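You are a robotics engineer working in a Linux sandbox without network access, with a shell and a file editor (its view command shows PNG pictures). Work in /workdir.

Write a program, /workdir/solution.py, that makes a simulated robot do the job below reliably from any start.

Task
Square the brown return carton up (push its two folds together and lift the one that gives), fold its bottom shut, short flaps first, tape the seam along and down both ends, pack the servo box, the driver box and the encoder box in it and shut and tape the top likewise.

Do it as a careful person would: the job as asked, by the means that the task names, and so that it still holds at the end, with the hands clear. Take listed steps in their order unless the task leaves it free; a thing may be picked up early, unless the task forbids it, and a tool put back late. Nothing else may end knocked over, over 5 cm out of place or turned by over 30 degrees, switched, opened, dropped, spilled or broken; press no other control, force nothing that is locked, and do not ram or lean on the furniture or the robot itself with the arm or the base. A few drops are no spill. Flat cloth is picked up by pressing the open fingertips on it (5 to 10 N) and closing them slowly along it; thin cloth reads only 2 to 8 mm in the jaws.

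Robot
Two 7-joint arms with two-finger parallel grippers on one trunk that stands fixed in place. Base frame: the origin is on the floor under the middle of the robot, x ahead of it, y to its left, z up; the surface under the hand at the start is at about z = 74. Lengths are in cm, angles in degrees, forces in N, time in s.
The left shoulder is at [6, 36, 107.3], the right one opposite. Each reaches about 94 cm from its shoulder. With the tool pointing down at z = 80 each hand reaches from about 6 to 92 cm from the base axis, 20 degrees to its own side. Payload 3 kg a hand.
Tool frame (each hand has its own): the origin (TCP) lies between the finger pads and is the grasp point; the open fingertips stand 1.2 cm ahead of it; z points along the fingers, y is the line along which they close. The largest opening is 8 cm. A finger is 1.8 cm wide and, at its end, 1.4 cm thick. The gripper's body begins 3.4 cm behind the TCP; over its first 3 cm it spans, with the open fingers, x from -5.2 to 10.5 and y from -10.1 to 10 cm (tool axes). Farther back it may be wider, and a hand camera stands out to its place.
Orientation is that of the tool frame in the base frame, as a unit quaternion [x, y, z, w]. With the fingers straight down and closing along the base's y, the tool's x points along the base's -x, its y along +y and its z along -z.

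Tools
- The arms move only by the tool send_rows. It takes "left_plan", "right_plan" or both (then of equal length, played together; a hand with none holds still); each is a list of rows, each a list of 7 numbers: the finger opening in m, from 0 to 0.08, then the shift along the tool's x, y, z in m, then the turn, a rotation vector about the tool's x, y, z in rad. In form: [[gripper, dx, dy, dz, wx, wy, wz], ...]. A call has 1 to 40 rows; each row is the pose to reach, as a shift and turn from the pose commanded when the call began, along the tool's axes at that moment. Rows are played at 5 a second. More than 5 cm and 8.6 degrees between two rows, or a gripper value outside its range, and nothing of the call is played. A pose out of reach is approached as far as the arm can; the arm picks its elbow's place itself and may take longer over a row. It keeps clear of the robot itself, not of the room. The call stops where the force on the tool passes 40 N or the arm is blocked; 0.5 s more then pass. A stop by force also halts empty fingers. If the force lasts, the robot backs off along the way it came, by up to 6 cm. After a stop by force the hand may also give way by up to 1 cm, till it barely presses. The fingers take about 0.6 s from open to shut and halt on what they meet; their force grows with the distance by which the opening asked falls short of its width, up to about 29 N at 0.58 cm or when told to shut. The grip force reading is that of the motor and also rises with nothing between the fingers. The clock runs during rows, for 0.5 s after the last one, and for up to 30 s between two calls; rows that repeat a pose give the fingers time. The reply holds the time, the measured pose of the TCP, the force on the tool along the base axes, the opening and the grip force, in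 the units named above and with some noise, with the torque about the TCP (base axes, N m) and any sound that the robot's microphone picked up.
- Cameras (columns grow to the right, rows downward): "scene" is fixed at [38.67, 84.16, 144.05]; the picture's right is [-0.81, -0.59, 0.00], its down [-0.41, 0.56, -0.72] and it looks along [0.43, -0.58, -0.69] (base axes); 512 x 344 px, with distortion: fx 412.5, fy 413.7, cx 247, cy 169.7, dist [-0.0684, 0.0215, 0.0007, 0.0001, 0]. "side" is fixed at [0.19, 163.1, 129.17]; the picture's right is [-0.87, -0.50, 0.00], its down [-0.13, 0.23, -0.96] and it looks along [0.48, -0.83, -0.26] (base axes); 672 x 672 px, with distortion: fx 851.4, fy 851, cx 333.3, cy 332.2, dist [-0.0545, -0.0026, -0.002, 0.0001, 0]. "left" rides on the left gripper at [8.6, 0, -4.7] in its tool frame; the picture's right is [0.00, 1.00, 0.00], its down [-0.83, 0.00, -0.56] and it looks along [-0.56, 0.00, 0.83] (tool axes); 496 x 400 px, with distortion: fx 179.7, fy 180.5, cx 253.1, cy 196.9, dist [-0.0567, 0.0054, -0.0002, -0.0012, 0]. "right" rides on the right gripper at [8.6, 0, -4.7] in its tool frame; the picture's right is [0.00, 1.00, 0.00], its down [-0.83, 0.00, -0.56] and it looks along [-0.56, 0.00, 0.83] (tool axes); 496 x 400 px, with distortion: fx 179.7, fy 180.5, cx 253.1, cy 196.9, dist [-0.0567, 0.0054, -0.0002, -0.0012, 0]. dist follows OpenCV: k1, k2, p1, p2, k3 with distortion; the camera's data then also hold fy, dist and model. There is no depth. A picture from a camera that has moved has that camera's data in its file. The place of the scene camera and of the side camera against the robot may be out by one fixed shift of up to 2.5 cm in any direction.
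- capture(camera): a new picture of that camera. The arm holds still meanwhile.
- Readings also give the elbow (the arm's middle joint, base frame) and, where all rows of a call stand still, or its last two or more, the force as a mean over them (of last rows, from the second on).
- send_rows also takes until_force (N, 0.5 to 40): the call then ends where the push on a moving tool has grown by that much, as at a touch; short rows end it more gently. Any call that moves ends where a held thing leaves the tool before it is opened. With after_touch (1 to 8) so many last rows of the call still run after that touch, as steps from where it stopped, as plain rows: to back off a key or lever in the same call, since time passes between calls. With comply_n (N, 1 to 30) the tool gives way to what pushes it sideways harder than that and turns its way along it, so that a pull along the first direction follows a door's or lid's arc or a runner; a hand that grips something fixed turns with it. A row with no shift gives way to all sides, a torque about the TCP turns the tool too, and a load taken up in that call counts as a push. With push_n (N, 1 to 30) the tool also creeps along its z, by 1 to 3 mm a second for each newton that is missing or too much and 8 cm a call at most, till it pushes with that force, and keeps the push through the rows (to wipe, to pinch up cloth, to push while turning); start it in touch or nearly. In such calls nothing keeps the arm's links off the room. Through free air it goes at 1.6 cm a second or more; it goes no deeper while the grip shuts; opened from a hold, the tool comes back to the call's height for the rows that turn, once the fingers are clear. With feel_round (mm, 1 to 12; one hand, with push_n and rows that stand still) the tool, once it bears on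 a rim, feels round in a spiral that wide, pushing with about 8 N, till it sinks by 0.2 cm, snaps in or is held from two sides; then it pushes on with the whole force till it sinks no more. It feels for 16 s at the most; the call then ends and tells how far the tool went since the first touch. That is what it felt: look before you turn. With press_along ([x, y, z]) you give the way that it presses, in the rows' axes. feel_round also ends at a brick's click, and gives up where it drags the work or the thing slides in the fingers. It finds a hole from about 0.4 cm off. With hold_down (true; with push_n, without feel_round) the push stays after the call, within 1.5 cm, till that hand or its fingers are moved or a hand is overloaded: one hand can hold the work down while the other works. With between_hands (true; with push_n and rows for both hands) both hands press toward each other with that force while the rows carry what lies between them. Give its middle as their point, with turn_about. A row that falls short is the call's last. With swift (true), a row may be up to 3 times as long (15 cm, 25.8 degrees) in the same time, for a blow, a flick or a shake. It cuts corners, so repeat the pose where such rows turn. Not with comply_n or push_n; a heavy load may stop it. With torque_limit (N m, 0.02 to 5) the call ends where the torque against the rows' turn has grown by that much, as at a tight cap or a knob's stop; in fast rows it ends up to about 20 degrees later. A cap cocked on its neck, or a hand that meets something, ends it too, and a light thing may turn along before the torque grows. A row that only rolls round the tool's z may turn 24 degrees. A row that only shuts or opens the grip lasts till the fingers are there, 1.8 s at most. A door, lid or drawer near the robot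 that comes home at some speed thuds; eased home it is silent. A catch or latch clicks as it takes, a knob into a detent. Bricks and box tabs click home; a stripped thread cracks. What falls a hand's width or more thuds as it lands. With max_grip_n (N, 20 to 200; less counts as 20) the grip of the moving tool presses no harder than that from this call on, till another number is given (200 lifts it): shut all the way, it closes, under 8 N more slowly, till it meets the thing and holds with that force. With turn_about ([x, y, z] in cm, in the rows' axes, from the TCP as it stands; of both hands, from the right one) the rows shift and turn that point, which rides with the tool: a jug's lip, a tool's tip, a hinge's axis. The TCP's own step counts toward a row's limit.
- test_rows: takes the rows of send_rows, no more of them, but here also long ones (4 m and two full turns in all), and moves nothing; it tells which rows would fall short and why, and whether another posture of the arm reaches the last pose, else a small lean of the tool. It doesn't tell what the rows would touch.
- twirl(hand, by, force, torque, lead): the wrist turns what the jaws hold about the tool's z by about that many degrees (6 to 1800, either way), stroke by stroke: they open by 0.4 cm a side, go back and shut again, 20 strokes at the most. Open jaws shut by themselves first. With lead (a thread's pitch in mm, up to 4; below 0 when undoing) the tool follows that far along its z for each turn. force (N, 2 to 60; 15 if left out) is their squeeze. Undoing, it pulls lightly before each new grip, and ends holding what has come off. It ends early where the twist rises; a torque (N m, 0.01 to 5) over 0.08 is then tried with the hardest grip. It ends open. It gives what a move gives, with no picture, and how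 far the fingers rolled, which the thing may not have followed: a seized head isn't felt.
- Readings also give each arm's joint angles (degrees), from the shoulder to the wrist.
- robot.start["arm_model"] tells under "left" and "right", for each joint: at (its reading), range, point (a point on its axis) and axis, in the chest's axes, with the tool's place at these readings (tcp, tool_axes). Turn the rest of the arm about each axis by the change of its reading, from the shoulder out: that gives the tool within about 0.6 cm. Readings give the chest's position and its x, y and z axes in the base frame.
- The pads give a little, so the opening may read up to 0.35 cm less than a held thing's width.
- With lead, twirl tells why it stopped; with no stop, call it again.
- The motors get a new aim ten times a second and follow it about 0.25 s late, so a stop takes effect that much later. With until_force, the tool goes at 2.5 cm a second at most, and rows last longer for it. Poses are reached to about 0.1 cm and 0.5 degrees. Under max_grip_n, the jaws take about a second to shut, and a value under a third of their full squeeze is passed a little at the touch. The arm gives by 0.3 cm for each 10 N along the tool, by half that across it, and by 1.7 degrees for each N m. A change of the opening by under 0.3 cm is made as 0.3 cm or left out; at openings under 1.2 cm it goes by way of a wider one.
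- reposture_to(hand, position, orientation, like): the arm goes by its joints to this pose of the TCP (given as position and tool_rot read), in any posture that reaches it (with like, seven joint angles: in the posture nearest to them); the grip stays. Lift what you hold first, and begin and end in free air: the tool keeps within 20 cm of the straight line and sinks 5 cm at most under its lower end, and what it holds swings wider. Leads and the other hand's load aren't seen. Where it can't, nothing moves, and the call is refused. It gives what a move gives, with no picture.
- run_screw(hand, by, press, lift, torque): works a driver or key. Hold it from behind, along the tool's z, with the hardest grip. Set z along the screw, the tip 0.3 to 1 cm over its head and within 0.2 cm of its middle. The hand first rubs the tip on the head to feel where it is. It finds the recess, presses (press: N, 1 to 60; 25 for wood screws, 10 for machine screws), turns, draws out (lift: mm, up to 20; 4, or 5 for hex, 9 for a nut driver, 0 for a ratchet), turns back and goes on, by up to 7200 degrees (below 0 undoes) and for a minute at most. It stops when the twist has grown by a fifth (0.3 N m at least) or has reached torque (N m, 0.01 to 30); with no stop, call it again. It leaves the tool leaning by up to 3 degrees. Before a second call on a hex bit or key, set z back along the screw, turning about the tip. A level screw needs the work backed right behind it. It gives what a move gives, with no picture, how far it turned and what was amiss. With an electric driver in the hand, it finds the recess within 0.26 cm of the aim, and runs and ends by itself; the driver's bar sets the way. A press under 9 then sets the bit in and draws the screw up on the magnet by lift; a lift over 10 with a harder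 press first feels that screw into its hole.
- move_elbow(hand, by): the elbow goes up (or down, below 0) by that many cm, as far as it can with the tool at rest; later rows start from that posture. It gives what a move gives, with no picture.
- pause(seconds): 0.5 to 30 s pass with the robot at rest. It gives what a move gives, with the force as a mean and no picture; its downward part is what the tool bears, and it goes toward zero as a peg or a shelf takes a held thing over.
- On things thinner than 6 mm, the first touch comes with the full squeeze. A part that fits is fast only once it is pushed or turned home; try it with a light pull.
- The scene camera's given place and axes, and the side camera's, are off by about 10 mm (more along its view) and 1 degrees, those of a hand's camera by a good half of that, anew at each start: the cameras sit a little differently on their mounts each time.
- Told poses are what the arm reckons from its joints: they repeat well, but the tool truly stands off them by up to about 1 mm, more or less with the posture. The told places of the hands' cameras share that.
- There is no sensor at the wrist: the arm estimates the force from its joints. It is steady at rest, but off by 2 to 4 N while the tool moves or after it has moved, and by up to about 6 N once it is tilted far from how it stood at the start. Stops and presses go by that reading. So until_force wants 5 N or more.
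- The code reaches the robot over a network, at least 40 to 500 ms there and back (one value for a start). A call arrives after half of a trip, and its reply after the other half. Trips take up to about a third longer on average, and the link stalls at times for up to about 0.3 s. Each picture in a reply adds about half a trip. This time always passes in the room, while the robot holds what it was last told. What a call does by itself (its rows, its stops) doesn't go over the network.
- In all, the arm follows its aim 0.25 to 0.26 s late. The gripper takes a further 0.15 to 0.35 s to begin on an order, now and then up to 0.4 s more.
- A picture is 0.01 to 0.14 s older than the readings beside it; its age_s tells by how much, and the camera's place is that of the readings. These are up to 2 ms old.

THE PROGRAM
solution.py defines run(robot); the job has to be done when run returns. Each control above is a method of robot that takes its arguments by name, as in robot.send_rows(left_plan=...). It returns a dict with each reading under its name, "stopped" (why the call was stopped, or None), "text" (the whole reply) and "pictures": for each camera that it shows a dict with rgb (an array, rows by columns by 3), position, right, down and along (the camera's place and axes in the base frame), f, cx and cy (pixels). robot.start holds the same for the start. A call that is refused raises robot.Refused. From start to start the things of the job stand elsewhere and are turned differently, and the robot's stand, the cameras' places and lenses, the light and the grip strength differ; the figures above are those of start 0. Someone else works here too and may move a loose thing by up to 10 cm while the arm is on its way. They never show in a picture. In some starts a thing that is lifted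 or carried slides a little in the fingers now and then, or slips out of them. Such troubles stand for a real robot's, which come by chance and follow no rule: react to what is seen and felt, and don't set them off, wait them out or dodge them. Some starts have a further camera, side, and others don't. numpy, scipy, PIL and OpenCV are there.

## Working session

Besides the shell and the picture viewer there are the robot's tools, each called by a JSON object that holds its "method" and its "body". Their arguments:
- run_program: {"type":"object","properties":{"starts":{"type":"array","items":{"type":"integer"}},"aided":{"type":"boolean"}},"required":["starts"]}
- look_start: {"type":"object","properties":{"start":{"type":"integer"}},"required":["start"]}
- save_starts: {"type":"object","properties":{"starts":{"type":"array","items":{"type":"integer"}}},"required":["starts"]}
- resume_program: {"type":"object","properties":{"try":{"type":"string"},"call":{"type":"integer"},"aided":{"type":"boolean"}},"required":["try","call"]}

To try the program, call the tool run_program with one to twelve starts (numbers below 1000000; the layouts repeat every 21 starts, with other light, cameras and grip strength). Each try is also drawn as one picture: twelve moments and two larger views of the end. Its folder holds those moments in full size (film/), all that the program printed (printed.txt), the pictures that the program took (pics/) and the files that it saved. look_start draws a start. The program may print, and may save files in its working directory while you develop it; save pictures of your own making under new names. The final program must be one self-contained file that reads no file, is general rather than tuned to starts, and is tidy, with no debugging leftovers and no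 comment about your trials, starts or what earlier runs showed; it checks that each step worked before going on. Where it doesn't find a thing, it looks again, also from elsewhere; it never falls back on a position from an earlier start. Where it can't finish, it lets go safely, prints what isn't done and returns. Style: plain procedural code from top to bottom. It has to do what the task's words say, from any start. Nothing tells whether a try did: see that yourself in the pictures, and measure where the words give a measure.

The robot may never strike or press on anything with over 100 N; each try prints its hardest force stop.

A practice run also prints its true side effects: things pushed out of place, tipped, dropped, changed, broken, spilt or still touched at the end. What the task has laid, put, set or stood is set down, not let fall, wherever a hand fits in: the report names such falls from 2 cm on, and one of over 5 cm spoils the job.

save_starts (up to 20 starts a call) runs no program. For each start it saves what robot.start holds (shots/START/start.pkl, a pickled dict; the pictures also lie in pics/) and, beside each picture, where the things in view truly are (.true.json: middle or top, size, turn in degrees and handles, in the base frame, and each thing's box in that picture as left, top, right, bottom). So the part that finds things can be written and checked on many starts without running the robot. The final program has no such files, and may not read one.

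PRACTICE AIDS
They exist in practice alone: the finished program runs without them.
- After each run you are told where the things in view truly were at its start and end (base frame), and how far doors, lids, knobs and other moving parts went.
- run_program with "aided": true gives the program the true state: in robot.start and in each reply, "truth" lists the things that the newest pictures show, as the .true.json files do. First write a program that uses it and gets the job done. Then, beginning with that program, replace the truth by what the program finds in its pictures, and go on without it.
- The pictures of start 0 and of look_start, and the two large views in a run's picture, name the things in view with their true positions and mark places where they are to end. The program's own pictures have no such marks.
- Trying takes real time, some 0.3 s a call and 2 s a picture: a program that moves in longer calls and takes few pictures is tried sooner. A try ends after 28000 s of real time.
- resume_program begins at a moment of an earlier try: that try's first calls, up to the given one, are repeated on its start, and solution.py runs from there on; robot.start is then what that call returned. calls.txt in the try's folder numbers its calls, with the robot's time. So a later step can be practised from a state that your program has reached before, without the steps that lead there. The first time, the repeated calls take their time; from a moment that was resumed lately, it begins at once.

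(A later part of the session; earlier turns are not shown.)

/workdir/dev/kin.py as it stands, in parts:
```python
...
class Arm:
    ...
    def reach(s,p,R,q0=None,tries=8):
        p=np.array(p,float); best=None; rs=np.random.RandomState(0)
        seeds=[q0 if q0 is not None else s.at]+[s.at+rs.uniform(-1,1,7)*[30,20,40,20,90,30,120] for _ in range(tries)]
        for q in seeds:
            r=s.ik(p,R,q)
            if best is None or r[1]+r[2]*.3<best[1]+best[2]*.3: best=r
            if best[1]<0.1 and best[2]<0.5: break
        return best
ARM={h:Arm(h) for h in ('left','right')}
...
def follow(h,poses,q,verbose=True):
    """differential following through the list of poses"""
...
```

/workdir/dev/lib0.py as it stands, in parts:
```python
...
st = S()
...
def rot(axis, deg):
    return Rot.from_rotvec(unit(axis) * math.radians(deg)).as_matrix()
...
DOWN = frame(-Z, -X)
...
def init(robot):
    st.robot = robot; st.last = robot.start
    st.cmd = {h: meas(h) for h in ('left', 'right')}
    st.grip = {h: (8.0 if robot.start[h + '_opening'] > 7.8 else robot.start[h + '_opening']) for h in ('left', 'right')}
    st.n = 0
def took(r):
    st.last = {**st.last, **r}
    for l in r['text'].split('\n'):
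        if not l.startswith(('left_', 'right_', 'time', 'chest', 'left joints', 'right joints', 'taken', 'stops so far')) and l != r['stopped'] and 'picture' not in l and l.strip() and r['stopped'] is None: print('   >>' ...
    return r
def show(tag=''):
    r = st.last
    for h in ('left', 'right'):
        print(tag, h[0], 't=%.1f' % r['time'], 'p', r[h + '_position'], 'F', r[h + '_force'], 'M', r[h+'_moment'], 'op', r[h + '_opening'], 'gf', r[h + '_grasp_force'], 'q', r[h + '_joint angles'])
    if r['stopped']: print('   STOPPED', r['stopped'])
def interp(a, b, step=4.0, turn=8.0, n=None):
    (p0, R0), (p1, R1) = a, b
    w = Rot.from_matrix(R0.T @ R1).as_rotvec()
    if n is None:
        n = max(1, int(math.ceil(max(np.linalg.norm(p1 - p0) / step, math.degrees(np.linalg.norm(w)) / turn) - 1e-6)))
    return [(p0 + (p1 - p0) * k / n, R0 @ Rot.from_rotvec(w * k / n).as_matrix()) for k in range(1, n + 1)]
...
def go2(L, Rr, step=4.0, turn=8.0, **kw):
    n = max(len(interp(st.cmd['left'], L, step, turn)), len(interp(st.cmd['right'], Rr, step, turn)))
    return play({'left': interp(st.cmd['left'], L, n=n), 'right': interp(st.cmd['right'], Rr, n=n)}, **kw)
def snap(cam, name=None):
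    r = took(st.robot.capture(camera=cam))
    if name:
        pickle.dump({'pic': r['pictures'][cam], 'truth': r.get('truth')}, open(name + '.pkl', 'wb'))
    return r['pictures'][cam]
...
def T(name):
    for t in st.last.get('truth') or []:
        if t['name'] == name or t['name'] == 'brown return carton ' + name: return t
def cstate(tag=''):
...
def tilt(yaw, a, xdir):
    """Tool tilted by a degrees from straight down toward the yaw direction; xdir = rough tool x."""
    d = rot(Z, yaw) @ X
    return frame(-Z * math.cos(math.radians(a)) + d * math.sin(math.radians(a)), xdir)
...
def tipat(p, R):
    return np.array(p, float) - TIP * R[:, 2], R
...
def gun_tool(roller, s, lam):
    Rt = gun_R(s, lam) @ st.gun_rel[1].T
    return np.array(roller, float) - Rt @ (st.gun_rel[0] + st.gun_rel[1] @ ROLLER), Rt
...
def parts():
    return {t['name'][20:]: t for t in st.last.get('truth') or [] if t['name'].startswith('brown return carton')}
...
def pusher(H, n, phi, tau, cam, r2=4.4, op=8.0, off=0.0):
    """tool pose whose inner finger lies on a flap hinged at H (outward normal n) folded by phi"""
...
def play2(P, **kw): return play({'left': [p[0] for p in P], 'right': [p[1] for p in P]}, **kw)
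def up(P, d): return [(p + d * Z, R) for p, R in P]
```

```bash
cd /workdir
cat dev/e7.py; cat > dev/t.py <<'E'
exec(open('/workdir/dev/kin.py').read())
Rt=tilt(0,18.5,-X); pt=np.array([-4.3,-1.8,0])
st.gun_rel=(Rt.T@(-pt),Rt.T)
q0=np.array([25.5, 12.9, 10.4, 100.9, -2.4, 66.2, 36.7])
for M in ([70,24],[70,14]):
 for sd in (90,110,135,160,180):
  for top in (90.7,84.3):
    s=rot(Z,sd)@X; C=np.array([*M,top])
    P=[gun_tool(C-11.5*s-5*Z,s,-20),gun_tool(C-11.5*s+1.1*Z,s,-10),gun_tool(C+1.1*Z,s,20),gun_tool(C+11.5*s+1.1*Z,s,65),gun_tool(C+11.5*s-5*Z,s,70),gun_tool(C+11.5*s-5*Z,s,38)]
    print('---',M,sd,top)
    q,e,a=ARM['right'].reach(*P[0],q0)
    if top>90 : follow('right',P,q)
E
python3 dev/t.py | grep -v 84.3 | cut -c1-130
```

```text
def gs(tag):
    g = T('red tape gun'); r = st.last; H = 'right'
    c, hd = gun_true_rel(H) if g else (0, 0)
    u = unit(c - hd) if g else 0
    print(tag, 'F', r[H + '_force'], 'M', r[H + '_moment'], 'op', r[H + '_opening'], 'c', c, 'h', hd, '')
def run(robot):
    init(robot)
    H = 'right'
    g = T('red tape gun'); yaw = g['yaw']; Rg = rot(Z, yaw); P = np.array(g['centre']) + Rg @ np.array([-4.3, -1.8, 0])
    R = Rg @ tilt(0, 14, -X)
    go2(([64, 42, 100], DOWN), (P + 10 * Z, R)); 
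    go(H, P, grip=5, step=2); show()
    go(H, grip=0); go(H); gs('gripped')
    go(H, P + 3 * Z, step=0.5); gs('lift3')
    go(H, P + [-5, 0, 18], step=2); gs('lift'); snap('side'); gs('lift')
    g = T('red tape gun'); print(g)
    p, R = meas(H)
    Rg = rot(Z, g['yaw']) @ rot(Y, g['tilt'])
    st.gun_rel = (R.T @ (np.array(g['centre']) - p), R.T @ Rg)
    s = rot(Z, 135) @ X
    A = np.array([75, 14, 76.4])
    # the left hand presses the carton down
    RL = tilt(-90, 20, Y)
    go('left', *tipat([74, 42, 80], RL)); go('left', *tipat([74, 42, 74.8], RL), step=1); show('press')
    go(H, *gun_tool(A + 12 * Z, s, 70)); gs('70')
    go(H, *gun_tool(A + 3 * Z, s, 10)); gs('10')
    c, hd = gun_true_rel(H); sw = math.degrees(math.atan2(c[2] - hd[2], hd[0] - c[0])); print('swivel', sw)
    Rg = rot(Y, sw) @ np.column_stack([-X, Y, -Z]); st.gun_rel = (c, Rg)
    go(H, *gun_tool(A + 1 * Z, s, 10)); gs('10')
    F0 = np.array(took(robot.pause(seconds=1))[H + '_force']); M0 = np.array(st.last[H + '_moment'])
    def df(tag):
        r = took(robot.pause(seconds=0.6)); F = np.array(r[H + '_force']) - F0; M = np.array(r[H + '_moment']) - M0
        c, hd = gun_true_rel(H)
        print(tag, 'Fs %.1f Fw %.1f Fz %.1f Mw %.2f' % (F @ s, F @ np.cross(Z, s), F[2], M @ np.cross(Z, s)), 'op', r[H + '_opening'], c, hd, [k for k in r if 'sound' in k or 'heard' in k]); return F
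    for dz in np.arange(0.4, -2.5, -0.2):
        go(H, *gun_tool(A + dz * Z, s, 10))
        if df('dz %.1f' % dz)[2] > 5: break
    snap('side')
    for d in (1, 2, 3, 4, 8, 12):
        go(H, *gun_tool(A + dz * Z + d * s, s, 10), step=0.5); df('d %.1f' % d)
    snap('side'); snap('scene')
    last = 10
    for lam in (0, -10, -20, -25, -30, -35, -38):
        play({H: [gun_tool(A + dz * Z + d * s, s, l) for l in np.linspace(last, lam, 5)[1:]]}); df('lam %d' % lam); last = lam
        if st.last['stopped']: break
    snap('side')
    for k in range(8):
        go(H, st.cmd[H][0] + 0.6 * Z, step=0.3); df('up%d' % k)
        if k == 2: snap('side')
    snap('side'); snap('left'); snap('scene')
--- [70, 24] 90 90.7
0 r [ 70.   3. 102.] err 0.0 margin 40 q [  40.   26.   -7.  102. -124.   30.  -19.] elb [ 23. -23. 132.] wr [ 53.  -5. 115.]
1 r [ 70.   6. 109.] err 0.0 margin 46 q [  43.   23.   -9.   98. -105.   30.  -48.] elb [ 21. -23. 133.] wr [ 52.  -3. 120.]
2 r [ 70.  27. 110.] err 0.0 margin 25 q [  54.   66.   -4.   31.  -70.   58. -114.] elb [ 25. -10. 113.] wr [ 49.  21. 116.]
3 r [ 70.  51. 103.] err 136.6 margin 2 q [ 41.  60. -69.  82. 101. 153. -37.] elb [ 33. -23. 121.] wr [ 69. -37. 116.]
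4 r [70. 52. 95.] err 71.4 margin 2 q [ 57.  91.  14.  42.  89. -31.  26.] elb [21. -8. 99.] wr [35. 23. 79.]
5 r [ 70.  44. 102.] err 63.9 margin 2 q [ 61.  88.  22.  42.  89. -31.  55.] elb [ 19.  -7. 101.] wr [29. 27. 84.]
--- [70, 24] 110 90.7
0 r [ 77.   4. 102.] err 0.0 margin 6 q [ 68.  52. -48.  79. 158.  13.  79.] elb [ 22. -12. 122.] wr [ 57.   3. 113.]
1 r [ 76.   7. 109.] err 0.0 margin 11 q [ 66.  49. -42.  71. 140.  -1.  82.] elb [ 22. -13. 124.] wr [ 56.   7. 119.]
2 r [ 69.  27. 110.] err 8.5 margin 2 q [ 52.  61.   9.  44.  88. -31.  77.] elb [ 24. -10. 115.] wr [ 46.  23. 113.]
3 r [ 61.  49. 103.] err 26.7 margin 2 q [ 77.  71. -12.  48.  79. -31.  69.] elb [ 15.  -5. 110.] wr [29. 30. 99.]
4 r [60. 50. 95.] err 27.6 margin 2 q [ 79.  77. -17.  48.  82. -31.  68.] elb [ 15.  -5. 107.] wr [28. 30. 93.]
5 r [ 63.  43. 102.] err 26.4 margin 2 q [ 61.  73.   3.  44.  89. -30.  68.] elb [ 21.  -7. 109.] wr [38. 27. 99.]
--- [70, 24] 135 90.7
0 r [ 85.   9. 102.] err 0.0 margin 24 q [25. 59. 11. 53. 90. 17. 95.] elb [ 34. -21. 117.] wr [ 66.  -0. 110.]
1 r [ 83.  11. 109.] err 0.0 margin 21 q [32. 52.  3. 57. 86. 13. 98.] elb [ 31. -20. 120.] wr [ 63.   2. 116.]
2 r [ 68.  26. 110.] err 0.0 margin 23 q [ 63.  54. -16.  58.  87.  -9.  89.] elb [ 22. -10. 120.] wr [ 46.  20. 114.]
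3 r [ 51.  43. 103.] err 26.7 margin 2 q [  96.   97. -111.   61.   73.   20.  117.] elb [ 10.  -4. 106.] wr [ 35.  26. 114.]
4 r [50. 44. 95.] err 34.4 margin 2 q [  99.   97. -109.   66.   71.   17.  117.] elb [  9.  -3. 106.] wr [ 35.  25. 114.]
5 r [ 56.  38. 102.] err 32.2 margin 2 q [ 95.  97. -90.  59.  86.  10. 117.] elb [ 12.  -4. 103.] wr [ 38.  25. 100.]
--- [70, 24] 160 90.7
0 r [ 90.  17. 102.] err 49.5 margin 2 q [ 27.  93.  46.  30.  20.  57. 117.] elb [ 31. -17. 100.] wr [60.  8. 89.]
1 r [ 87.  18. 109.] err 46.9 margin 2 q [ 25.  83.  44.  30.  15.  48. 117.] elb [ 33. -17. 105.] wr [ 64.   6. 102.]
2 r [ 67.  25. 110.] err 32.2 margin 2 q [34. 43. 20. 70. 92.  9. 49.] elb [ 27. -18. 125.] wr [ 51.  12. 119.]
3 r [ 45.  33. 103.] err 2.7 margin 2 q [121.  86. -84.  90. 162.  22.  26.] elb [ -3.  -5. 109.] wr [ 25.  22. 105.]
4 r [44. 34. 95.] err 9.3 margin 2 q [122.  97. -88.  88. 162.  20.  30.] elb [ -3.  -5. 103.] wr [ 24.  23. 101.]
5 r [ 51.  31. 102.] err 5.6 margin 2 q [101.  52. -56.  88. 158.  24.  21.] elb [  7.  -7. 123.] wr [ 34.  19. 112.]
--- [70, 24] 180 90.7
0 r [ 91.  24. 102.] err 59.1 margin 2 q [ 27.  87. -26.  42. -89. -31. -74.] elb [ 36. -25. 102.] wr [ 71. -16.  86.]
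1 r [ 88.  24. 109.] err 58.3 margin 2 q [ 28.  82. -27.  42. -89. -31. -78.] elb [ 36. -24. 105.] wr [ 72. -15.  92.]
2 r [ 67.  24. 110.] err 51.8 margin 2 q [  34.   68.  -15.   40.  -90.  -31. -112.] elb [ 34. -20. 112.] wr [ 69.  -2. 108.]
3 r [ 43.  24. 103.] err 14.4 margin 2 q [ -17.   95.   87.  109. -162.   20. -174.] elb [ 39. -37. 104.] wr [ 45.   2. 103.]
4 r [42. 24. 95.] err 6.5 margin 2 q [ -17.   97.   84.  108. -162.   21. -177.] elb [ 38. -37. 103.] wr [45.  1. 99.]
5 r [ 50.  24. 102.] err 4.4 margin 2 q [ -11.   80.   77.   93. -140.    2. -159.] elb [ 38. -34. 111.] wr [ 53.   2. 103.]
--- [70, 14] 90 90.7
0 r [ 70.  -7. 102.] err 0.0 margin 24 q [  23.   19.    3.  113. -140.   30.  -10.] elb [ 22. -29. 135.] wr [ 53. -14. 115.]
1 r [ 70.  -4. 109.] err 0.0 margin 31 q [  27.   15.    0.  109. -120.   27.  -39.] elb [ 20. -29. 136.] wr [ 53. -12. 121.]
2 r [ 70.  17. 110.] err 0.0 margin 50 q [ 48.  38.  -2.  76. -86.  49. -94.] elb [ 24. -17. 127.] wr [ 50.  11. 119.]
3 r [ 70.  41. 103.] err 67.3 margin 5 q [  57.   94.  -74.   30.   -9.  104. -162.] elb [ 30. -14. 103.] wr [60. 11. 97.]
4 r [70. 42. 95.] err 90.4 margin 2 q [  49.   97.  -81.   30.   -5.  130. -161.] elb [ 33. -18. 102.] wr [66.  2. 96.]
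5 r [ 70.  34. 102.] err 124.8 margin 2 q [ 51.  91.  17.  30.  99. -31.  35.] elb [ 24. -10.  99.] wr [44. 21. 86.]
--- [70, 14] 110 90.7
0 r [ 77.  -6. 102.] err 0.0 margin 7 q [ 57.  37. -38.  94. 157.  21.  63.] elb [ 23. -18. 129.] wr [ 59.  -8. 114.]
1 r [ 76.  -3. 109.] err 0.0 margin 8 q [ 69.  38. -49.  89. 148.  10.  69.] elb [ 20. -16. 129.] wr [ 56.  -3. 120.]
2 r [ 69.  17. 110.] err 3.9 margin 2 q [ 58.  60. -12.  40. 116. -31.  62.] elb [ 24. -10. 116.] wr [ 48.  21. 118.]
3 r [ 61.  39. 103.] err 19.2 margin 2 q [ 73.  70. -10.  48.  80. -31.  63.] elb [ 17.  -5. 110.] wr [ 31.  30. 100.]
4 r [60. 40. 95.] err 19.3 margin 2 q [ 75.  76. -15.  47.  83. -31.  63.] elb [ 17.  -5. 107.] wr [32. 28. 93.]
5 r [ 63.  33. 102.] err 22.5 margin 2 q [ 61.  76.   6.  42.  89. -31.  63.] elb [ 21.  -7. 107.] wr [38. 27. 96.]
--- [70, 14] 135 90.7
0 r [ 85.  -1. 102.] err 0.0 margin 38 q [10. 48. 20. 71. 96. 21. 81.] elb [ 34. -28. 123.] wr [ 67. -11. 112.]
1 r [ 83.   1. 109.] err 0.0 margin 39 q [15. 40. 17. 74. 93. 15. 80.] elb [ 31. -27. 126.] wr [ 64.  -7. 119.]
2 r [ 68.  16. 110.] err 0.0 margin 21 q [ 75.  41. -41.  79. 143.   7.  41.] elb [ 18. -13. 127.] wr [ 48.  11. 120.]
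3 r [ 51.  33. 103.] err 0.0 margin 6 q [ 93.  74. -47.  58. 107. -27.  64.] elb [ 10.  -4. 111.] wr [ 29.  29. 100.]
4 r [50. 34. 95.] err 2.5 margin 2 q [ 87.  85. -41.  43. 106. -31.  58.] elb [ 13.  -4. 104.] wr [28. 30. 92.]
5 r [ 56.  28. 102.] err 0.0 margin 6 q [103.  77. -71.  74. 141.  -0.  72.] elb [  7.  -4. 112.] wr [ 34.  24. 104.]
--- [70, 14] 160 90.7
0 r [ 90.   7. 102.] err 10.9 margin 3 q [  4.  72.  43.  40.  33.  44. 113.] elb [ 37. -28. 111.] wr [ 74. -13. 109.]
1 r [ 87.   8. 109.] err 22.0 margin 2 q [ 15.  76.  37.  30.  31.  48. 115.] elb [ 36. -23. 109.] wr [ 71.  -6. 109.]
2 r [ 67.  15. 110.] err 0.0 margin 20 q [ 22.  29.  22.  90. 106.  18.  35.] elb [ 25. -25. 131.] wr [ 52.   2. 121.]
3 r [ 45.  23. 103.] err 8.6 margin 2 q [ 97.  24. -41. 115. 162.  35. -54.] elb [  9. -17. 134.] wr [ 32.   9. 114.]
4 r [44. 24. 95.] err 12.3 margin 2 q [ 77.  27. -19. 118. 162.  47. -67.] elb [ 13. -16. 132.] wr [ 31.   7. 106.]
5 r [ 51.  21. 102.] err 10.3 margin 2 q [ 74.  24. -23. 108. 161.  27. -16.] elb [ 15. -18. 133.] wr [ 38.   7. 115.]
--- [70, 14] 180 90.7
0 r [ 91.  14. 102.] err 59.5 margin 2 q [  22.   87.   73.   30.  -17.   86. -207.] elb [ 33. -17. 106.] wr [ 63.   8. 105.]
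1 r [ 88.  14. 109.] err 49.2 margin 2 q [  17.   82.   79.   30.  -22.   75. -207.] elb [ 34. -19. 110.] wr [ 66.   4. 113.]
2 r [ 67.  14. 110.] err 30.9 margin 2 q [ -20.   97.  103.   91.  -75.   34. -207.] elb [ 38. -39. 105.] wr [ 60.  -7. 113.]
3 r [ 43.  14. 103.] err 7.6 margin 2 q [ -34.   96.   86.  124. -162.   18. -178.] elb [ 37. -47. 104.] wr [ 45.  -8. 102.]
4 r [42. 14. 95.] err 5.0 margin 2 q [ -36.   97.   80.  123. -162.   19. -185.] elb [ 36. -48. 102.] wr [ 45. -10.  97.]
5 r [ 50.  14. 102.] err 3.0 margin 2 q [ -28.   80.   79.  109. -139.    1. -164.] elb [ 38. -44. 111.] wr [ 52.  -8. 103.]
```

```bash
cd /workdir; tail -8 runs/022_start6/calls.txt; cat >> dev/lib0.py <<'E'
def on_flap(H, n, phi, R, r, side=0.0, off=0.0):
    """tool pose with orientation R whose fingertip (at tool y = side) lies on a flap at radius r"""
    f = math.radians(phi)
    u = -n * math.sin(f) + Z * math.cos(f); m = n * math.cos(f) + Z * math.sin(f)
    tip = H + r * u + (0.37 + off + 0.9 * abs(R[:, 0] @ m) + 0.7 * abs(R[:, 1] @ m)) * m - side * R[:, 1]
    return tipat(tip, R)
E
cat > dev/t.py <<'E'
exec(open('/workdir/dev/kin.py').read())
qL=np.array([-51.7, 44.5, 52.5, 108.2, -19.3, 46.3, 4.1]); qR=np.array([28.5, 50.1, 9.9, 76.4, 13.0, 42.5, 27.3])
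M=np.array([68.3,24.1,90.3])
for cam in (-Y,Y):
    RL=tilt(-90,30,cam); sd=4.7*np.sign(-RL[:,1]@X)
    P=[(M+[0,10,20],DOWN)]+[on_flap(M+7*X,X,f,RL,4.5,sd) for f in (0,90)]
    Rh=tilt(-90,35,cam); P+=[(M+[0,7,1],Rh),(np.array([61,0,91]),rot(Z,90)@Rh),(np.array([61,0,85]),rot(Z,90)@Rh)]
    follow('left',P,qL)
RR=tilt(0,45,-X)
follow('right',[on_flap(M-7*X,-X,f,RR,4.5) for f in (0,90)],qR)
Rt=tilt(0,18.5,-X); pt=np.array([-4.3,-1.8,0])
st.gun_rel=(Rt.T@(-pt),Rt.T)
for M in ([68,0],[68,10]):
 for sd in (150,165,180):
  for top in (90.7,):
    s=rot(Z,sd)@X; C=np.array([*M,top])
    P=[(np.array([75,-3,95]),Rt),gun_tool(C+8*Z,s,120),gun_tool(C+8*Z,s,40),gun_tool(C-11.5*s-5*Z,s,-15),gun_tool(C-11.5*s+1.1*Z,s,-10),gun_tool(C+1.1*Z,s,20),gun_tool(C+11.5*s+1.1*Z,s,65),gun_tool(C+11.5*s-5*Z,s,70),gun_tool(C+11.5*s-5*Z,s,38)]
    print('---',M,sd,top)
    follow('right',P,qR)
E
python3 dev/t.py | cut -c1-130
```

```text
70 213.4 s send_rows
71 213.8 s capture
72 216.2 s send_rows
73 218.1 s send_rows
74 220.2 s send_rows
75 222.5 s send_rows
76 222.9 s capture
77 223.6 s capture
0 l [ 68.  34. 110.] err 0.0 margin 61 q [-20.  13.  24.  98.  -6.  70.   5.] elb [ 21.  38. 136.] wr [ 60.  35. 131.]
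1 l [81. 25. 96.] err 0.0 margin 43 q [  9.  46. -10.  69.  40.  70.  76.] elb [ 34.  33. 123.] wr [ 73.  33. 115.]
2 l [76. 25. 92.] err 0.0 margin 46 q [ 14.  38. -14.  89.  45.  61.  68.] elb [ 31.  32. 127.] wr [ 67.  32. 112.]
3 l [68. 31. 91.] err 0.0 margin 54 q [  9.  28. -14. 107.  49.  60.  56.] elb [ 28.  35. 132.] wr [ 61.  39. 111.]
4 l [61  0 91] err 16.7 margin 2 q [107.  75. -77. 115.  86.  37. 117.] elb [  5.   4. 114.] wr [ 42.  -1. 103.]
5 l [61  0 85] err 16.4 margin 2 q [103.  75. -68. 113.  89.  30. 117.] elb [  6.   4. 113.] wr [42. -1. 97.]
0 l [ 68.  34. 110.] err 0.0 margin 61 q [-20.  13.  24.  98.  -6.  70.   5.] elb [ 21.  38. 136.] wr [ 60.  35. 131.]
1 l [81. 25. 96.] err 0.0 margin 53 q [ -6.  46.  13.  71.  23.  65. -98.] elb [ 34.  37. 124.] wr [ 72.  34. 114.]
2 l [76. 25. 92.] err 0.0 margin 57 q [  -5.   37.   10.   91.   29.   55. -105.] elb [ 32.  37. 128.] wr [ 67.  33. 111.]
3 l [68. 31. 91.] err 0.0 margin 65 q [ -11.   27.    8.  108.   39.   55. -119.] elb [ 27.  39. 132.] wr [ 61.  39. 111.]
4 l [61  0 91] err 0.0 margin 30 q [ 93.  46. -56. 119.  47.  12.  10.] elb [ 11.  10. 126.] wr [ 42.   2. 103.]
5 l [61  0 85] err 0.0 margin 38 q [ 85.  49. -45. 117.  48.   5.  10.] elb [ 14.   9. 124.] wr [42.  2. 97.]
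0 r [59. 24. 96.] err 0.0 margin 47 q [ 83.  52. -42.  83. -14.  30.  72.] elb [ 15.  -8. 122.] wr [ 43.  16. 108.]
1 r [65. 24. 92.] err 0.0 margin 38 q [ 74.  61. -39.  70. -10.  30.  68.] elb [ 19.  -8. 117.] wr [ 48.  16. 104.]
--- [68, 0] 150 90.7
0 r [75 -3 95] err 0.0 margin 51 q [ 35.  38. -10.  87.  -4.  39.  30.] elb [ 28. -22. 127.] wr [ 61.  -7. 112.]
1 r [53.  9. 92.] err 31.4 margin 2 q [-24.  97.  68. 128. -36. -31. -26.] elb [ 37. -42. 100.] wr [34. -4. 89.]
2 r [ 60.   5. 115.] err 28.2 margin 2 q [-32.  42.  85. 128.  20. -31.  81.] elb [ 29. -41. 130.] wr [ 40.  -6. 115.]
3 r [ 85. -10. 103.] err 0.6 margin 2 q [-7. 46. 27. 77. 74. 39. 83.] elb [ 34. -35. 124.] wr [ 70. -23. 112.]
4 r [ 84.  -9. 109.] err 0.0 margin 37 q [ 1. 37. 17. 80. 80. 41. 82.] elb [ 31. -33. 128.] wr [ 68. -22. 119.]
5 r [ 65.   2. 110.] err 0.0 margin 40 q [ 18.  12.  15. 111. 124.  23.  23.] elb [ 19. -30. 136.] wr [ 50.  -9. 123.]
6 r [ 45.  13. 103.] err 14.4 margin 2 q [ 68.   7. -14. 134. 162.  43. -74.] elb [ 12. -26. 138.] wr [ 31.  -2. 113.]
7 r [44. 14. 95.] err 17.4 margin 2 q [ 55.  16.   1. 137. 162.  57. -78.] elb [ 15. -22. 136.] wr [ 29.  -2. 105.]
8 r [ 50.  10. 102.] err 15.3 margin 2 q [ 58.   9. -12. 126. 162.  31. -33.] elb [ 14. -26. 137.] wr [ 38.  -3. 116.]
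--- [68, 0] 165 90.7
0 r [75 -3 95] err 0.0 margin 51 q [ 35.  38. -10.  87.  -4.  39.  30.] elb [ 28. -22. 127.] wr [ 61.  -7. 112.]
1 r [51.  5. 92.] err 10.4 margin 2 q [-36.  97.  64. 133. -48. -31. -12.] elb [ 35. -48. 100.] wr [ 36. -11.  87.]
2 r [ 59.   2. 115.] err 12.1 margin 2 q [-46.  55.  95. 131.  20. -19.  64.] elb [ 30. -49. 126.] wr [ 42. -12. 118.]
3 r [ 87.  -5. 103.] err 0.0 margin 19 q [ 5. 60. 14. 50. 67. 60. 93.] elb [ 37. -31. 116.] wr [ 75. -22. 111.]
4 r [ 85.  -5. 109.] err 0.0 margin 27 q [ 9. 50.  6. 58. 74. 61. 90.] elb [ 35. -31. 121.] wr [ 73. -22. 117.]
5 r [ 65.   1. 110.] err 0.0 margin 37 q [ 16.  12.  11. 113. 103.  40.  35.] elb [ 19. -30. 137.] wr [ 51. -14. 121.]
6 r [ 42.   7. 103.] err 1.6 margin 2 q [ 37.  -3.  10. 145. 162.  45. -57.] elb [ 10. -31. 139.] wr [ 31.  -9. 114.]
7 r [41.  7. 95.] err 3.7 margin 2 q [ 37.   8.  11. 147. 162.  59. -68.] elb [ 15. -27. 137.] wr [ 30.  -9. 106.]
8 r [ 48.   5. 102.] err 2.0 margin 2 q [ 36.   2.   4. 136. 143.  39. -15.] elb [ 13. -30. 139.] wr [ 37.  -9. 115.]
--- [68, 0] 180 90.7
0 r [75 -3 95] err 0.0 margin 51 q [ 35.  38. -10.  87.  -4.  39.  30.] elb [ 28. -22. 127.] wr [ 61.  -7. 112.]
1 r [50.  0. 92.] err 1.3 margin 2 q [-43.  97.  58. 124. -89. -31.  35.] elb [ 33. -52.  99.] wr [ 42. -18.  82.]
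2 r [ 59.   0. 115.] err 0.0 margin 2 q [-54.  61.  97. 130.  14.   3.  60.] elb [ 29. -53. 124.] wr [ 46. -18. 118.]
3 r [ 88.  -0. 103.] err 37.9 margin 8 q [ 11.  89.  41.  30.  30.  85. 111.] elb [ 36. -25. 102.] wr [ 72. -10.  93.]
4 r [ 86.  -0. 109.] err 34.9 margin 9 q [  6.  80.  57.  30.  14.  79. 108.] elb [ 37. -26. 108.] wr [ 74. -12. 108.]
5 r [ 65.   0. 110.] err 0.0 margin 21 q [ -0.  16.  23. 109.  86.  53.  39.] elb [ 22. -33. 136.] wr [ 55. -17. 121.]
6 r [ 41.   0. 103.] err 0.0 margin 20 q [ 25. -10.  11. 154. 133.  57. -40.] elb [  8. -34. 140.] wr [ 32. -17. 113.]
7 r [40.  0. 95.] err 0.0 margin 19 q [ 28.   3.   7. 155. 138.  67. -57.] elb [ 14. -31. 138.] wr [ 32. -18. 106.]
8 r [ 48.   0. 102.] err 0.0 margin 21 q [ 28.  -1.   2. 142. 115.  53.  -3.] elb [ 13. -32. 139.] wr [ 39. -17. 114.]
--- [68, 10] 150 90.7
0 r [75 -3 95] err 0.0 margin 51 q [ 35.  38. -10.  87.  -4.  39.  30.] elb [ 28. -22. 127.] wr [ 61.  -7. 112.]
1 r [53. 19. 92.] err 45.6 margin 2 q [ 19.  59.  34. 128.  -8. -31.  32.] elb [ 33. -22. 118.] wr [27. -2. 84.]
2 r [ 60.  15. 115.] err 42.3 margin 2 q [ -6.  38.  67. 112.  25. -31.  85.] elb [ 29. -31. 130.] wr [ 40.   4. 115.]
3 r [ 85.   0. 103.] err 0.8 margin 2 q [ 7. 51. 21. 67. 77. 34. 87.] elb [ 35. -29. 121.] wr [ 69. -13. 112.]
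4 r [ 84.   1. 109.] err 0.0 margin 32 q [14. 43. 12. 71. 81. 35. 87.] elb [ 32. -28. 125.] wr [ 67. -12. 118.]
5 r [ 65.  12. 110.] err 0.0 margin 34 q [ 32.  22.   9.  96. 130.  14.  21.] elb [ 22. -24. 133.] wr [ 50.   1. 123.]
6 r [ 45.  23. 103.] err 1.9 margin 2 q [131.  96. -88. 109. 162.  22.  43.] elb [ -9.  -7. 104.] wr [ 24.  15. 103.]
7 r [44. 24. 95.] err 6.4 margin 2 q [132.  97. -85. 106. 162.  18.  39.] elb [ -9.  -7. 103.] wr [ 22.  17. 100.]
8 r [ 50.  20. 102.] err 4.7 margin 2 q [122.  65. -78. 111. 162.  31.  37.] elb [ -2.  -7. 119.] wr [ 31.  11. 109.]
--- [68, 10] 165 90.7
0 r [75 -3 95] err 0.0 margin 51 q [ 35.  38. -10.  87.  -4.  39.  30.] elb [ 28. -22. 127.] wr [ 61.  -7. 112.]
1 r [51. 15. 92.] err 13.5 margin 2 q [-17.  97.  70. 119. -42. -31. -12.] elb [ 38. -38. 101.] wr [36. -0. 89.]
2 r [ 59.  12. 115.] err 15.1 margin 2 q [-25.  52.  86. 118.  22. -23.  67.] elb [ 32. -39. 126.] wr [ 42.  -2. 117.]
3 r [ 87.   5. 103.] err 1.5 margin 15 q [ 13.  67.  17.  39.  61.  54. 101.] elb [ 37. -27. 112.] wr [ 74. -13. 110.]
4 r [ 85.   5. 109.] err 4.4 margin 13 q [ 15.  62.  12.  40.  65.  54. 100.] elb [ 36. -26. 115.] wr [ 73. -12. 116.]
5 r [ 65.  11. 110.] err 0.0 margin 30 q [ 23.  21.  15. 101. 105.  29.  36.] elb [ 22. -27. 134.] wr [ 51.  -4. 121.]
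6 r [ 42.  17. 103.] err 5.7 margin 2 q [ 58.   9.  -3. 130. 162.  41. -63.] elb [ 13. -25. 137.] wr [ 31.   1. 114.]
7 r [41. 17. 95.] err 7.9 margin 2 q [ 48.  18.   8. 132. 162.  53. -72.] elb [ 17. -22. 135.] wr [ 31.   0. 106.]
8 r [ 48.  15. 102.] err 6.2 margin 2 q [ 47.  13.   2. 121. 153.  32. -20.] elb [ 16. -25. 136.] wr [ 38.   0. 116.]
--- [68, 10] 180 90.7
0 r [75 -3 95] err 0.0 margin 51 q [ 35.  38. -10.  87.  -4.  39.  30.] elb [ 28. -22. 127.] wr [ 61.  -7. 112.]
1 r [50. 10. 92.] err 2.6 margin 2 q [-27.  97.  63. 118. -71. -31.  21.] elb [ 37. -44. 100.] wr [41. -8. 84.]
2 r [ 59.  10. 115.] err 1.8 margin 2 q [-35.  58.  91. 119.  20.  -3.  58.] elb [ 32. -45. 124.] wr [ 46.  -8. 119.]
3 r [ 88.  10. 103.] err 48.7 margin 4 q [ 20.  92.  50.  30.  20.  84. 115.] elb [ 33. -19. 101.] wr [65.  2. 92.]
4 r [ 86.  10. 109.] err 44.0 margin 7 q [ 14.  82.  58.  30.  11.  77. 111.] elb [ 35. -21. 108.] wr [ 69.  -2. 107.]
5 r [ 65.  10. 110.] err 3.4 margin 14 q [ 7. 24. 28. 99. 85. 42. 42.] elb [ 25. -30. 133.] wr [ 55.  -8. 120.]
6 r [ 41.  10. 103.] err 0.0 margin 19 q [ 31.   1.  16. 141. 145.  49. -45.] elb [ 12. -30. 139.] wr [ 32.  -8. 114.]
7 r [40. 10. 95.] err 0.0 margin 15 q [ 33.  11.  13. 143. 149.  59. -60.] elb [ 17. -27. 137.] wr [ 33.  -8. 106.]
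8 r [ 48.  10. 102.] err 0.0 margin 18 q [ 33.   8.   9. 130. 125.  44.  -6.] elb [ 16. -28. 138.] wr [ 39.  -7. 115.]
```

```bash
cd /workdir; cat > dev/e15.py <<'E'
def run(robot):
    init(robot); snap('side'); st.grip['left'] = 8; st.grip['right'] = 6
    M = np.array([68.35, 24.15, 90.3]); a = rot(Z, -1) @ Y; b = np.cross(a, Z)
    RL = tilt(-91, 25, Y); sd = 4.7 * np.sign(-RL[:, 1] @ X); RR = tilt(-1, 45, -X)
    def P(phi, off=0): return [on_flap(M + 7 * b, b, phi, RL, 4.8, sd, off), on_flap(M - 7 * b, -b, phi, RR, 4.5, 0, off)]
    go2(*up(P(0, 4), 10)); show(); go2(*P(0, 2)); show()
    def sweep(p, q):
        play2([P(f) for f in np.linspace(p, q, int(abs(q - p) / 5) + 2)]); cstate('phi %d' % q); return st.last['stopped']
    for p, q in [(0, 15), (15, 30), (30, 45), (45, 60), (60, 75), (75, 90), (90, 97)]:
        if sweep(p, q): break
    snap('side'); show(); sweep(q, 60); sweep(60, 30)
    go2(*up(P(30, 2), 12)); cstate('up'); snap('left'); snap('side'); cstate('up')
    for k, v in parts().items(): print(k, v['centre' if 'centre' in v else 'top'], v.get('pivot'), v.get('now'))
E
cat dev/lib0.py dev/e15.py > solution.py
```

```text
(no output)
```

{"method": "resume_program", "body": {"try": "022_start6", "call": 75, "aided": true}}

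```text
start 6: the program ran to its end; ended at 240 s after 11 calls; force stops 3, the hardest at 53 N; side effects: none; picture: runs/023_start6/film.png
truly, at the start (base frame, cm): brown return carton middle [73.8, 34.0, 74.2], turned -99.0 degrees; servo box middle [65.6, 67.5, 76.1], turned 174.0 degrees; brown return carton inside top [69.9, 34.6, 81.3], turned -99.0 degrees; driver box middle [84.7, 67.3, 75.5], turned -116.0 degrees; encoder box middle [74.3, -18.6, 75.7], turned 60.0 degrees; brown return carton right bottom flap middle [63.5, 18.5, 74.4], turned to -0.0 degrees (shut 90.0, open 0.0); brown return carton back bottom flap middle [63.5, 21.5, 75.1], turned to 0.0 degrees (shut 90.0, open 0.0); brown return carton back wall middle [71.6, 20.2, 75.1], turned to 178.0 degrees (shut 90.0, open 0.0); brown return carton back top flap middle [79.6, 18.9, 75.1], turned to 0.0 degrees (shut 90.0, open 0.0); brown return carton front bottom flap middle [65.8, 35.3, 74.2], turned to 0.0 degrees (shut 90.0, open 0.0); red tape gun middle [82.2, -1.8, 76.9], turned 3.0 degrees; brown return carton left bottom flap middle [66.6, 38.2, 74.8], turned to 0.0 degrees (shut 90.0, open 0.0)
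truly, at the end (base frame, cm): brown return carton middle [67.3, 24.2, 85.6], turned -88.0 degrees; servo box middle [65.6, 67.5, 76.1], turned 174.0 degrees; brown return carton inside top [74.4, 24.4, 89.6], turned -88.0 degrees; driver box middle [84.7, 67.3, 75.5], turned -116.0 degrees; encoder box middle [74.3, -18.6, 75.7], turned 60.0 degrees; brown return carton back bottom flap middle [81.6, 24.0, 93.8], turned to 0.9 degrees (shut 90.0, open 0.0); brown return carton front bottom flap middle [67.3, 24.2, 93.8], turned to 0.8 degrees (shut 90.0, open 0.0); brown return carton left bottom flap middle [74.1, 30.9, 90.9], turned to 71.7 degrees (shut 90.0, open 0.0); brown return carton right bottom flap middle [74.8, 17.3, 91.0], turned to 70.4 degrees (shut 90.0, open 0.0); brown return carton back wall middle [81.6, 24.0, 85.6], turned to 92.7 degrees (shut 90.0, open 0.0); brown return carton left wall middle [74.2, 34.3, 85.6], turned to 87.3 degrees (shut 90.0, open 0.0); brown return carton right wall middle [74.7, 13.9, 85.6], turned to 87.3 degrees (shut 90.0, open 0.0); brown return carton front top flap middle [67.3, 24.2, 77.5], turned to 0.2 degrees (shut 90.0, open 0.0); brown return carton back top flap middle [81.6, 24.0, 77.5], turned to 1.4 degrees (shut 90.0, open 0.0); brown return carton left top flap middle [74.2, 34.3, 77.9], turned to -0.0 degrees (shut 90.0, open 0.0); brown return carton right top flap middle [74.7, 13.9, 77.9], turned to -0.0 degrees (shut 90.0, open 0.0)
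truly, parts that move: brown return carton right bottom flap turns from 90 (shut) to 0 (open) degrees: -0 at the start, -0 to 130.6 on the way, 70.4 at the end; brown return carton back bottom flap turns from 90 (shut) to 0 (open) degrees: 0 at the start, 0 to 9.3 on the way, 0.9 at the end; brown return carton back wall turns from 90 (shut) to 0 (open) degrees: 178 at the start, 89.6 to 178 on the way, 92.7 at the end; brown return carton back top flap turns from 90 (shut) to 0 (open) degrees: 0 at the start, -0.1 to 1.4 on the way, 1.4 at the end; brown return carton front bottom flap turns from 90 (shut) to 0 (open) degrees: 0 at the start, 0 to 8.9 on the way, 0.8 at the end; brown return carton left bottom flap turns from 90 (shut) to 0 (open) degrees: 0 at the start, 0 to 132.7 on the way, 71.7 at the end; brown return carton left wall turns from 90 (shut) to 0 (open) degrees: 90.4 at the start, 87.3 to 90.4 on the way, 87.3 at the end; brown return carton right wall turns from 90 (shut) to 0 (open) degrees: 90.4 at the start, 87.3 to 90.4 on the way, 87.3 at the end
m near the other arm); the commanded pose is now the measured one
 l t=228.3 p [83.13, 24.6, 96.18] F [-0.2, -1.6, -0.4] M [0.06, -0.01, 0.05] op 8.0 gf 0.1 q [-28.2, 67.4, 62.4, 59.2, -31.8, 71.9, -73.2]
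 r t=228.3 p [57.52, 24.39, 95.6] F [-0.3, -0.9, 1.8] M [0.37, 0.3, -0.18] op 6.0 gf 0.0 q [70.2, 43.9, -21.6, 83.2, -40.3, 36.1, 86.3]
phi 15 C[61.1, 23.7, 85.6] y-89 t89 bbf=9 fbf=9 lbf=72 lw=90 rbf=71 rw=90 | FL [13.9, -0.9, 0.5] FR [-14.1, -1.3, 3.3]
   stopped: stopped in row 5 (right hand): the force on the tool passed its limit at 43 N (the readings are from after the stop); the commanded pose is now the measured one
phi 30 C[61.0, 23.7, 85.6] y-88 t88 bbf=9 fbf=9 lbf=72 lw=90 rbf=71 rw=90 | FL [6.3, -0.5, 0.7] FR [-5.7, -2.1, 3.2]
 l t=232.3 p [79.8, 25.16, 96.78] F [6.3, -0.5, 0.7] M [0.01, 0.03, -0.09] op 7.87 gf 0.2 q [-36.7, 63.2, 65.7, 73.4, -32.5, 67.9, -70.3]
 r t=232.3 p [59.81, 25.55, 95.63] F [-5.7, -2.1, 3.2] M [0.25, 0.32, 0.04] op 6.0 gf 0.0 q [66.6, 47.4, -19.5, 77.1, -37.8, 35.7, 81.4]
   stopped: stopped in row 3 (right hand): the force on the tool passed its limit at 53 N (the readings are from after the stop); the commanded pose is now the measured one
phi 60 C[61.0, 23.8, 85.6] y-88 t89 bbf=9 fbf=9 lbf=72 lw=90 rbf=71 rw=90 | FL [7.4, -0.1, 0.1] FR [-5.2, -0.9, 1.4]
   stopped: stopped in row 2 (left hand): the force on the tool passed its limit at 52 N (the readings are from after the stop); the commanded pose is now the measured one
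phi 30 C[60.8, 23.8, 85.6] y-87 t89 bbf=9 fbf=8 lbf=72 lw=90 rbf=72 rw=90 | FL [3.6, -2.1, -2.7] FR [-8.2, 1.3, 2.5]
up C[67.3, 24.2, 85.6] y-88 t90 lbf=72 lw=87 rbf=70 rw=87 | FL [1.0, -1.7, 0.5] FR [-1.0, -2.5, 1.5]
up C[67.3, 24.2, 85.6] y-88 t90 lbf=72 lw=87 rbf=70 rw=87 | FL [1.0, -1.7, 0.5] FR [-1.0, -2.5, 1.5]
 [67.3, 24.2, 85.6] None None
inside [74.4, 24.4, 89.6] None None
back bottom flap [81.6, 24.0, 93.8] [81.6, 24.0, 90.2] 0.9
front bottom flap [67.3, 24.2, 93.8] [67.3, 24.2, 90.2] 0.8
left bottom flap [74.1, 30.9, 90.9] [74.2, 34.3, 89.8] 71.7
right bottom flap [74.8, 17.3, 91.0] [74.7, 13.9, 89.8] 70.4
back wall [81.6, 24.0, 85.6] [81.7, 14.0, 85.6] 92.7
left wall [74.2, 34.3, 85.6] [81.2, 34.0, 85.6] 87.3
right wall [74.7, 13.9, 85.6] [67.7, 14.2, 85.6] 87.3
front top flap [67.3, 24.2, 77.5] [67.3, 24.2, 81.1] 0.2
back top flap [81.6, 24.0, 77.5] [81.6, 24.0, 81.1] 1.4
left top flap [74.2, 34.3, 77.9] [74.2, 34.3, 81.5] -0.0
right top flap [74.7, 13.9, 77.9] [74.7, 13.9, 81.5] -0.0
```

```bash
cd /workdir; head -5 runs/023_start6/printed.txt | cut -c1-400
cat > dev/e14.py <<'E'
def run(robot):
    init(robot); snap('side'); st.grip['left'] = st.grip['right'] = 8
    M = np.array([68.3, 24.1, 89.8]); a = rot(Z, -2) @ Y; b = np.cross(Z, a)
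    def P(phi, off=0): return [pusher(M + 10 * a, a, phi, np.interp(phi, [120, 170], [20, 3]), b, off=off), pusher(M - 10 * a, -a, phi, np.interp(phi, [120, 170], [20, 3]), b, off=off)]
    def sweep(p, q):
        play2([P(f) for f in np.linspace(p, q, int(abs(q - p) / 6) + 2)]); cstate('phi %d' % q); return st.last['stopped']
    go2(*P(75)); sweep(75, 143)
    for k in range(3): took(robot.pause(seconds=20)); cstate('hold')
    sweep(143, 70)
    took(robot.pause(seconds=20)); cstate('free')
    for k in range(3): sweep(70, 143); sweep(143, 70)
    sweep(70, 160); sweep(160, 70); sweep(70, 175); snap('side'); sweep(175, 70)
E
cat dev/lib0.py dev/e14.py > solution.py
```

```text
   stopped: stopped in row 12 (left hand): the arm was blocked (arm near the other arm); the commanded pose is now the measured one
 l t=226.6 p [84.11, 25.19, 105.96] F [1.1, -2.3, -0.1] M [0.08, 0.11, 0.12] op 8.0 gf 0.0 q [-18.4, 66.6, 63.2, 36.8, -30.6, 88.1, -70.1]
 r t=226.6 p [56.29, 23.71, 105.48] F [0.8, -0.7, 1.2] M [0.2, 0.24, -0.05] op 6.0 gf 0.0 q [69.1, 33.7, -18.6, 84.4, -35.2, 42.9, 77.6]
   STOPPED stopped in row 12 (left hand): the arm was blocked (arm near the other arm); the commanded pose is now the measured one
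 l t=228.3 p [83.13, 24.6, 96.18] F [-0.2, -1.6, -0.4] M [0.06, -0.01, 0.05] op 8.0 gf 0.1 q [-28.2, 67.4, 62.4, 59.2, -31.8, 71.9, -73.2]
```

{"method": "resume_program", "body": {"try": "022_start6", "call": 75, "aided": true}}

```text
start 6: the program ran to its end; ended at 357 s after 19 calls; force stops 0; side effects: none; picture: runs/024_start6/film.png
truly, at the start (base frame, cm): brown return carton middle [73.8, 34.0, 74.2], turned -99.0 degrees; servo box middle [65.6, 67.5, 76.1], turned 174.0 degrees; brown return carton inside top [69.9, 34.6, 81.3], turned -99.0 degrees; driver box middle [84.7, 67.3, 75.5], turned -116.0 degrees; encoder box middle [74.3, -18.6, 75.7], turned 60.0 degrees; brown return carton right bottom flap middle [63.5, 18.5, 74.4], turned to -0.0 degrees (shut 90.0, open 0.0); brown return carton back bottom flap middle [63.5, 21.5, 75.1], turned to 0.0 degrees (shut 90.0, open 0.0); brown return carton back wall middle [71.6, 20.2, 75.1], turned to 178.0 degrees (shut 90.0, open 0.0); brown return carton back top flap middle [79.6, 18.9, 75.1], turned to 0.0 degrees (shut 90.0, open 0.0); brown return carton front bottom flap middle [65.8, 35.3, 74.2], turned to 0.0 degrees (shut 90.0, open 0.0); red tape gun middle [82.2, -1.8, 76.9], turned 3.0 degrees; brown return carton left bottom flap middle [66.6, 38.2, 74.8], turned to 0.0 degrees (shut 90.0, open 0.0)
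truly, at the end (base frame, cm): brown return carton middle [61.1, 24.4, 85.6], turned -90.0 degrees; servo box middle [65.6, 67.5, 76.1], turned 174.0 degrees; brown return carton inside top [68.3, 24.4, 89.6], turned -90.0 degrees; driver box middle [84.7, 67.3, 75.5], turned -116.0 degrees; encoder box middle [74.3, -18.6, 75.7], turned 60.0 degrees; brown return carton right bottom flap middle [68.4, 17.5, 89.6], turned to 94.4 degrees (shut 90.0, open 0.0); brown return carton left bottom flap middle [68.2, 30.7, 89.5], turned to 95.7 degrees (shut 90.0, open 0.0); brown return carton right wall middle [68.2, 13.9, 85.6], turned to 87.5 degrees (shut 90.0, open 0.0); brown return carton left wall middle [68.3, 34.3, 85.6], turned to 87.5 degrees (shut 90.0, open 0.0); brown return carton left top flap middle [68.3, 34.3, 77.9], turned to -0.0 degrees (shut 90.0, open 0.0); brown return carton right top flap middle [68.2, 13.9, 77.9], turned to -0.0 degrees (shut 90.0, open 0.0); brown return carton back bottom flap middle [75.4, 23.8, 93.8], turned to 0.0 degrees (shut 90.0, open 0.0); brown return carton front bottom flap middle [61.1, 24.4, 93.8], turned to 0.0 degrees (shut 90.0, open 0.0); brown return carton back wall middle [75.4, 23.8, 85.6], turned to 92.5 degrees (shut 90.0, open 0.0); brown return carton back top flap middle [75.4, 23.8, 77.5], turned to 1.0 degrees (shut 90.0, open 0.0); brown return carton front top flap middle [61.1, 24.4, 77.5], turned to 0.7 degrees (shut 90.0, open 0.0)
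truly, parts that move: brown return carton right bottom flap turns from 90 (shut) to 0 (open) degrees: -0 at the start, -0 to 165.2 on the way, 94.4 at the end; brown return carton back bottom flap turns from 90 (shut) to 0 (open) degrees: 0 at the start, 0 to 0 on the way, 0 at the end; brown return carton back wall turns from 90 (shut) to 0 (open) degrees: 178 at the start, 92 to 178 on the way, 92.5 at the end; brown return carton back top flap turns from 90 (shut) to 0 (open) degrees: 0 at the start, 0 to 1.1 on the way, 1 at the end; brown return carton front bottom flap turns from 90 (shut) to 0 (open) degrees: 0 at the start, 0 to 0 on the way, 0 at the end; brown return carton left bottom flap turns from 90 (shut) to 0 (open) degrees: 0 at the start, 0 to 167.7 on the way, 95.7 at the end; brown return carton left wall turns from 90 (shut) to 0 (open) degrees: 87.9 at the start, 87.2 to 88 on the way, 87.5 at the end; brown return carton right wall turns from 90 (shut) to 0 (open) degrees: 87.9 at the start, 87.2 to 88 on the way, 87.5 at the end
phi 143 C[61.1, 24.5, 85.6] y-92 t90 lbf=134 lw=88 rbf=133 rw=88 | FL [0.4, -4.7, 3.2] FR [-0.3, 3.2, 5.7]
hold C[61.1, 24.5, 85.6] y-92 t90 lbf=134 lw=88 rbf=134 rw=88 | FL [0.5, -4.6, 2.8] FR [-0.5, 2.7, 5.7]
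hold C[61.1, 24.5, 85.6] y-92 t90 lbf=134 lw=88 rbf=134 rw=88 | FL [0.2, -4.5, 2.9] FR [-0.5, 2.9, 5.8]
hold C[61.1, 24.5, 85.6] y-92 t90 lbf=134 lw=88 rbf=134 rw=88 | FL [0.2, -4.4, 2.8] FR [-0.4, 2.8, 5.7]
phi 70 C[61.1, 24.6, 85.6] y-92 t90 lbf=81 lw=88 rbf=81 rw=88 | FL [-0.1, -2.0, -0.8] FR [-3.0, 1.9, 2.3]
free C[61.1, 24.6, 85.6] y-92 t90 lbf=81 lw=88 rbf=81 rw=88 | FL [0.0, -1.9, -0.9] FR [-3.2, 1.8, 2.4]
phi 143 C[61.1, 24.5, 85.6] y-92 t90 lbf=136 lw=88 rbf=134 rw=88 | FL [1.3, -4.8, 1.7] FR [-0.8, 3.0, 3.3]
phi 70 C[61.1, 24.6, 85.6] y-92 t90 lbf=81 lw=87 rbf=84 rw=87 | FL [0.5, -2.2, -0.7] FR [-2.5, -0.6, -0.8]
phi 143 C[61.2, 24.5, 85.6] y-91 t90 lbf=136 lw=87 rbf=135 rw=87 | FL [-1.7, -5.1, 1.0] FR [-1.2, 3.4, 1.4]
phi 70 C[61.2, 24.5, 85.6] y-91 t90 lbf=82 lw=87 rbf=81 rw=87 | FL [-0.3, -1.9, -0.3] FR [-2.5, 0.3, 0.2]
phi 143 C[61.1, 24.5, 85.6] y-91 t90 lbf=137 lw=87 rbf=135 rw=87 | FL [1.1, -5.1, 0.3] FR [0.7, 4.3, 3.1]
phi 70 C[61.1, 24.5, 85.6] y-91 t90 lbf=82 lw=88 rbf=81 rw=88 | FL [0.4, -1.2, 0.1] FR [-2.9, -1.6, 1.4]
phi 160 C[61.1, 24.4, 85.6] y-91 t90 lbf=153 lw=88 rbf=151 rw=88 | FL [0.4, -5.1, 0.6] FR [-1.6, 3.5, 1.8]
phi 70 C[61.1, 24.5, 85.6] y-91 t90 lbf=87 lw=88 rbf=86 rw=88 | FL [0.2, -0.3, -0.8] FR [-2.1, -0.1, -0.1]
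phi 175 C[61.0, 24.4, 85.6] y-91 t90 lbf=168 lw=88 rbf=165 rw=88 | FL [0.6, -5.9, 0.0] FR [-2.8, 5.7, 1.0]
phi 70 C[61.1, 24.4, 85.6] y-90 t90 lbf=96 lw=88 rbf=94 rw=88 | FL [0.7, -1.1, -1.1] FR [-0.8, -1.5, 1.4]
```

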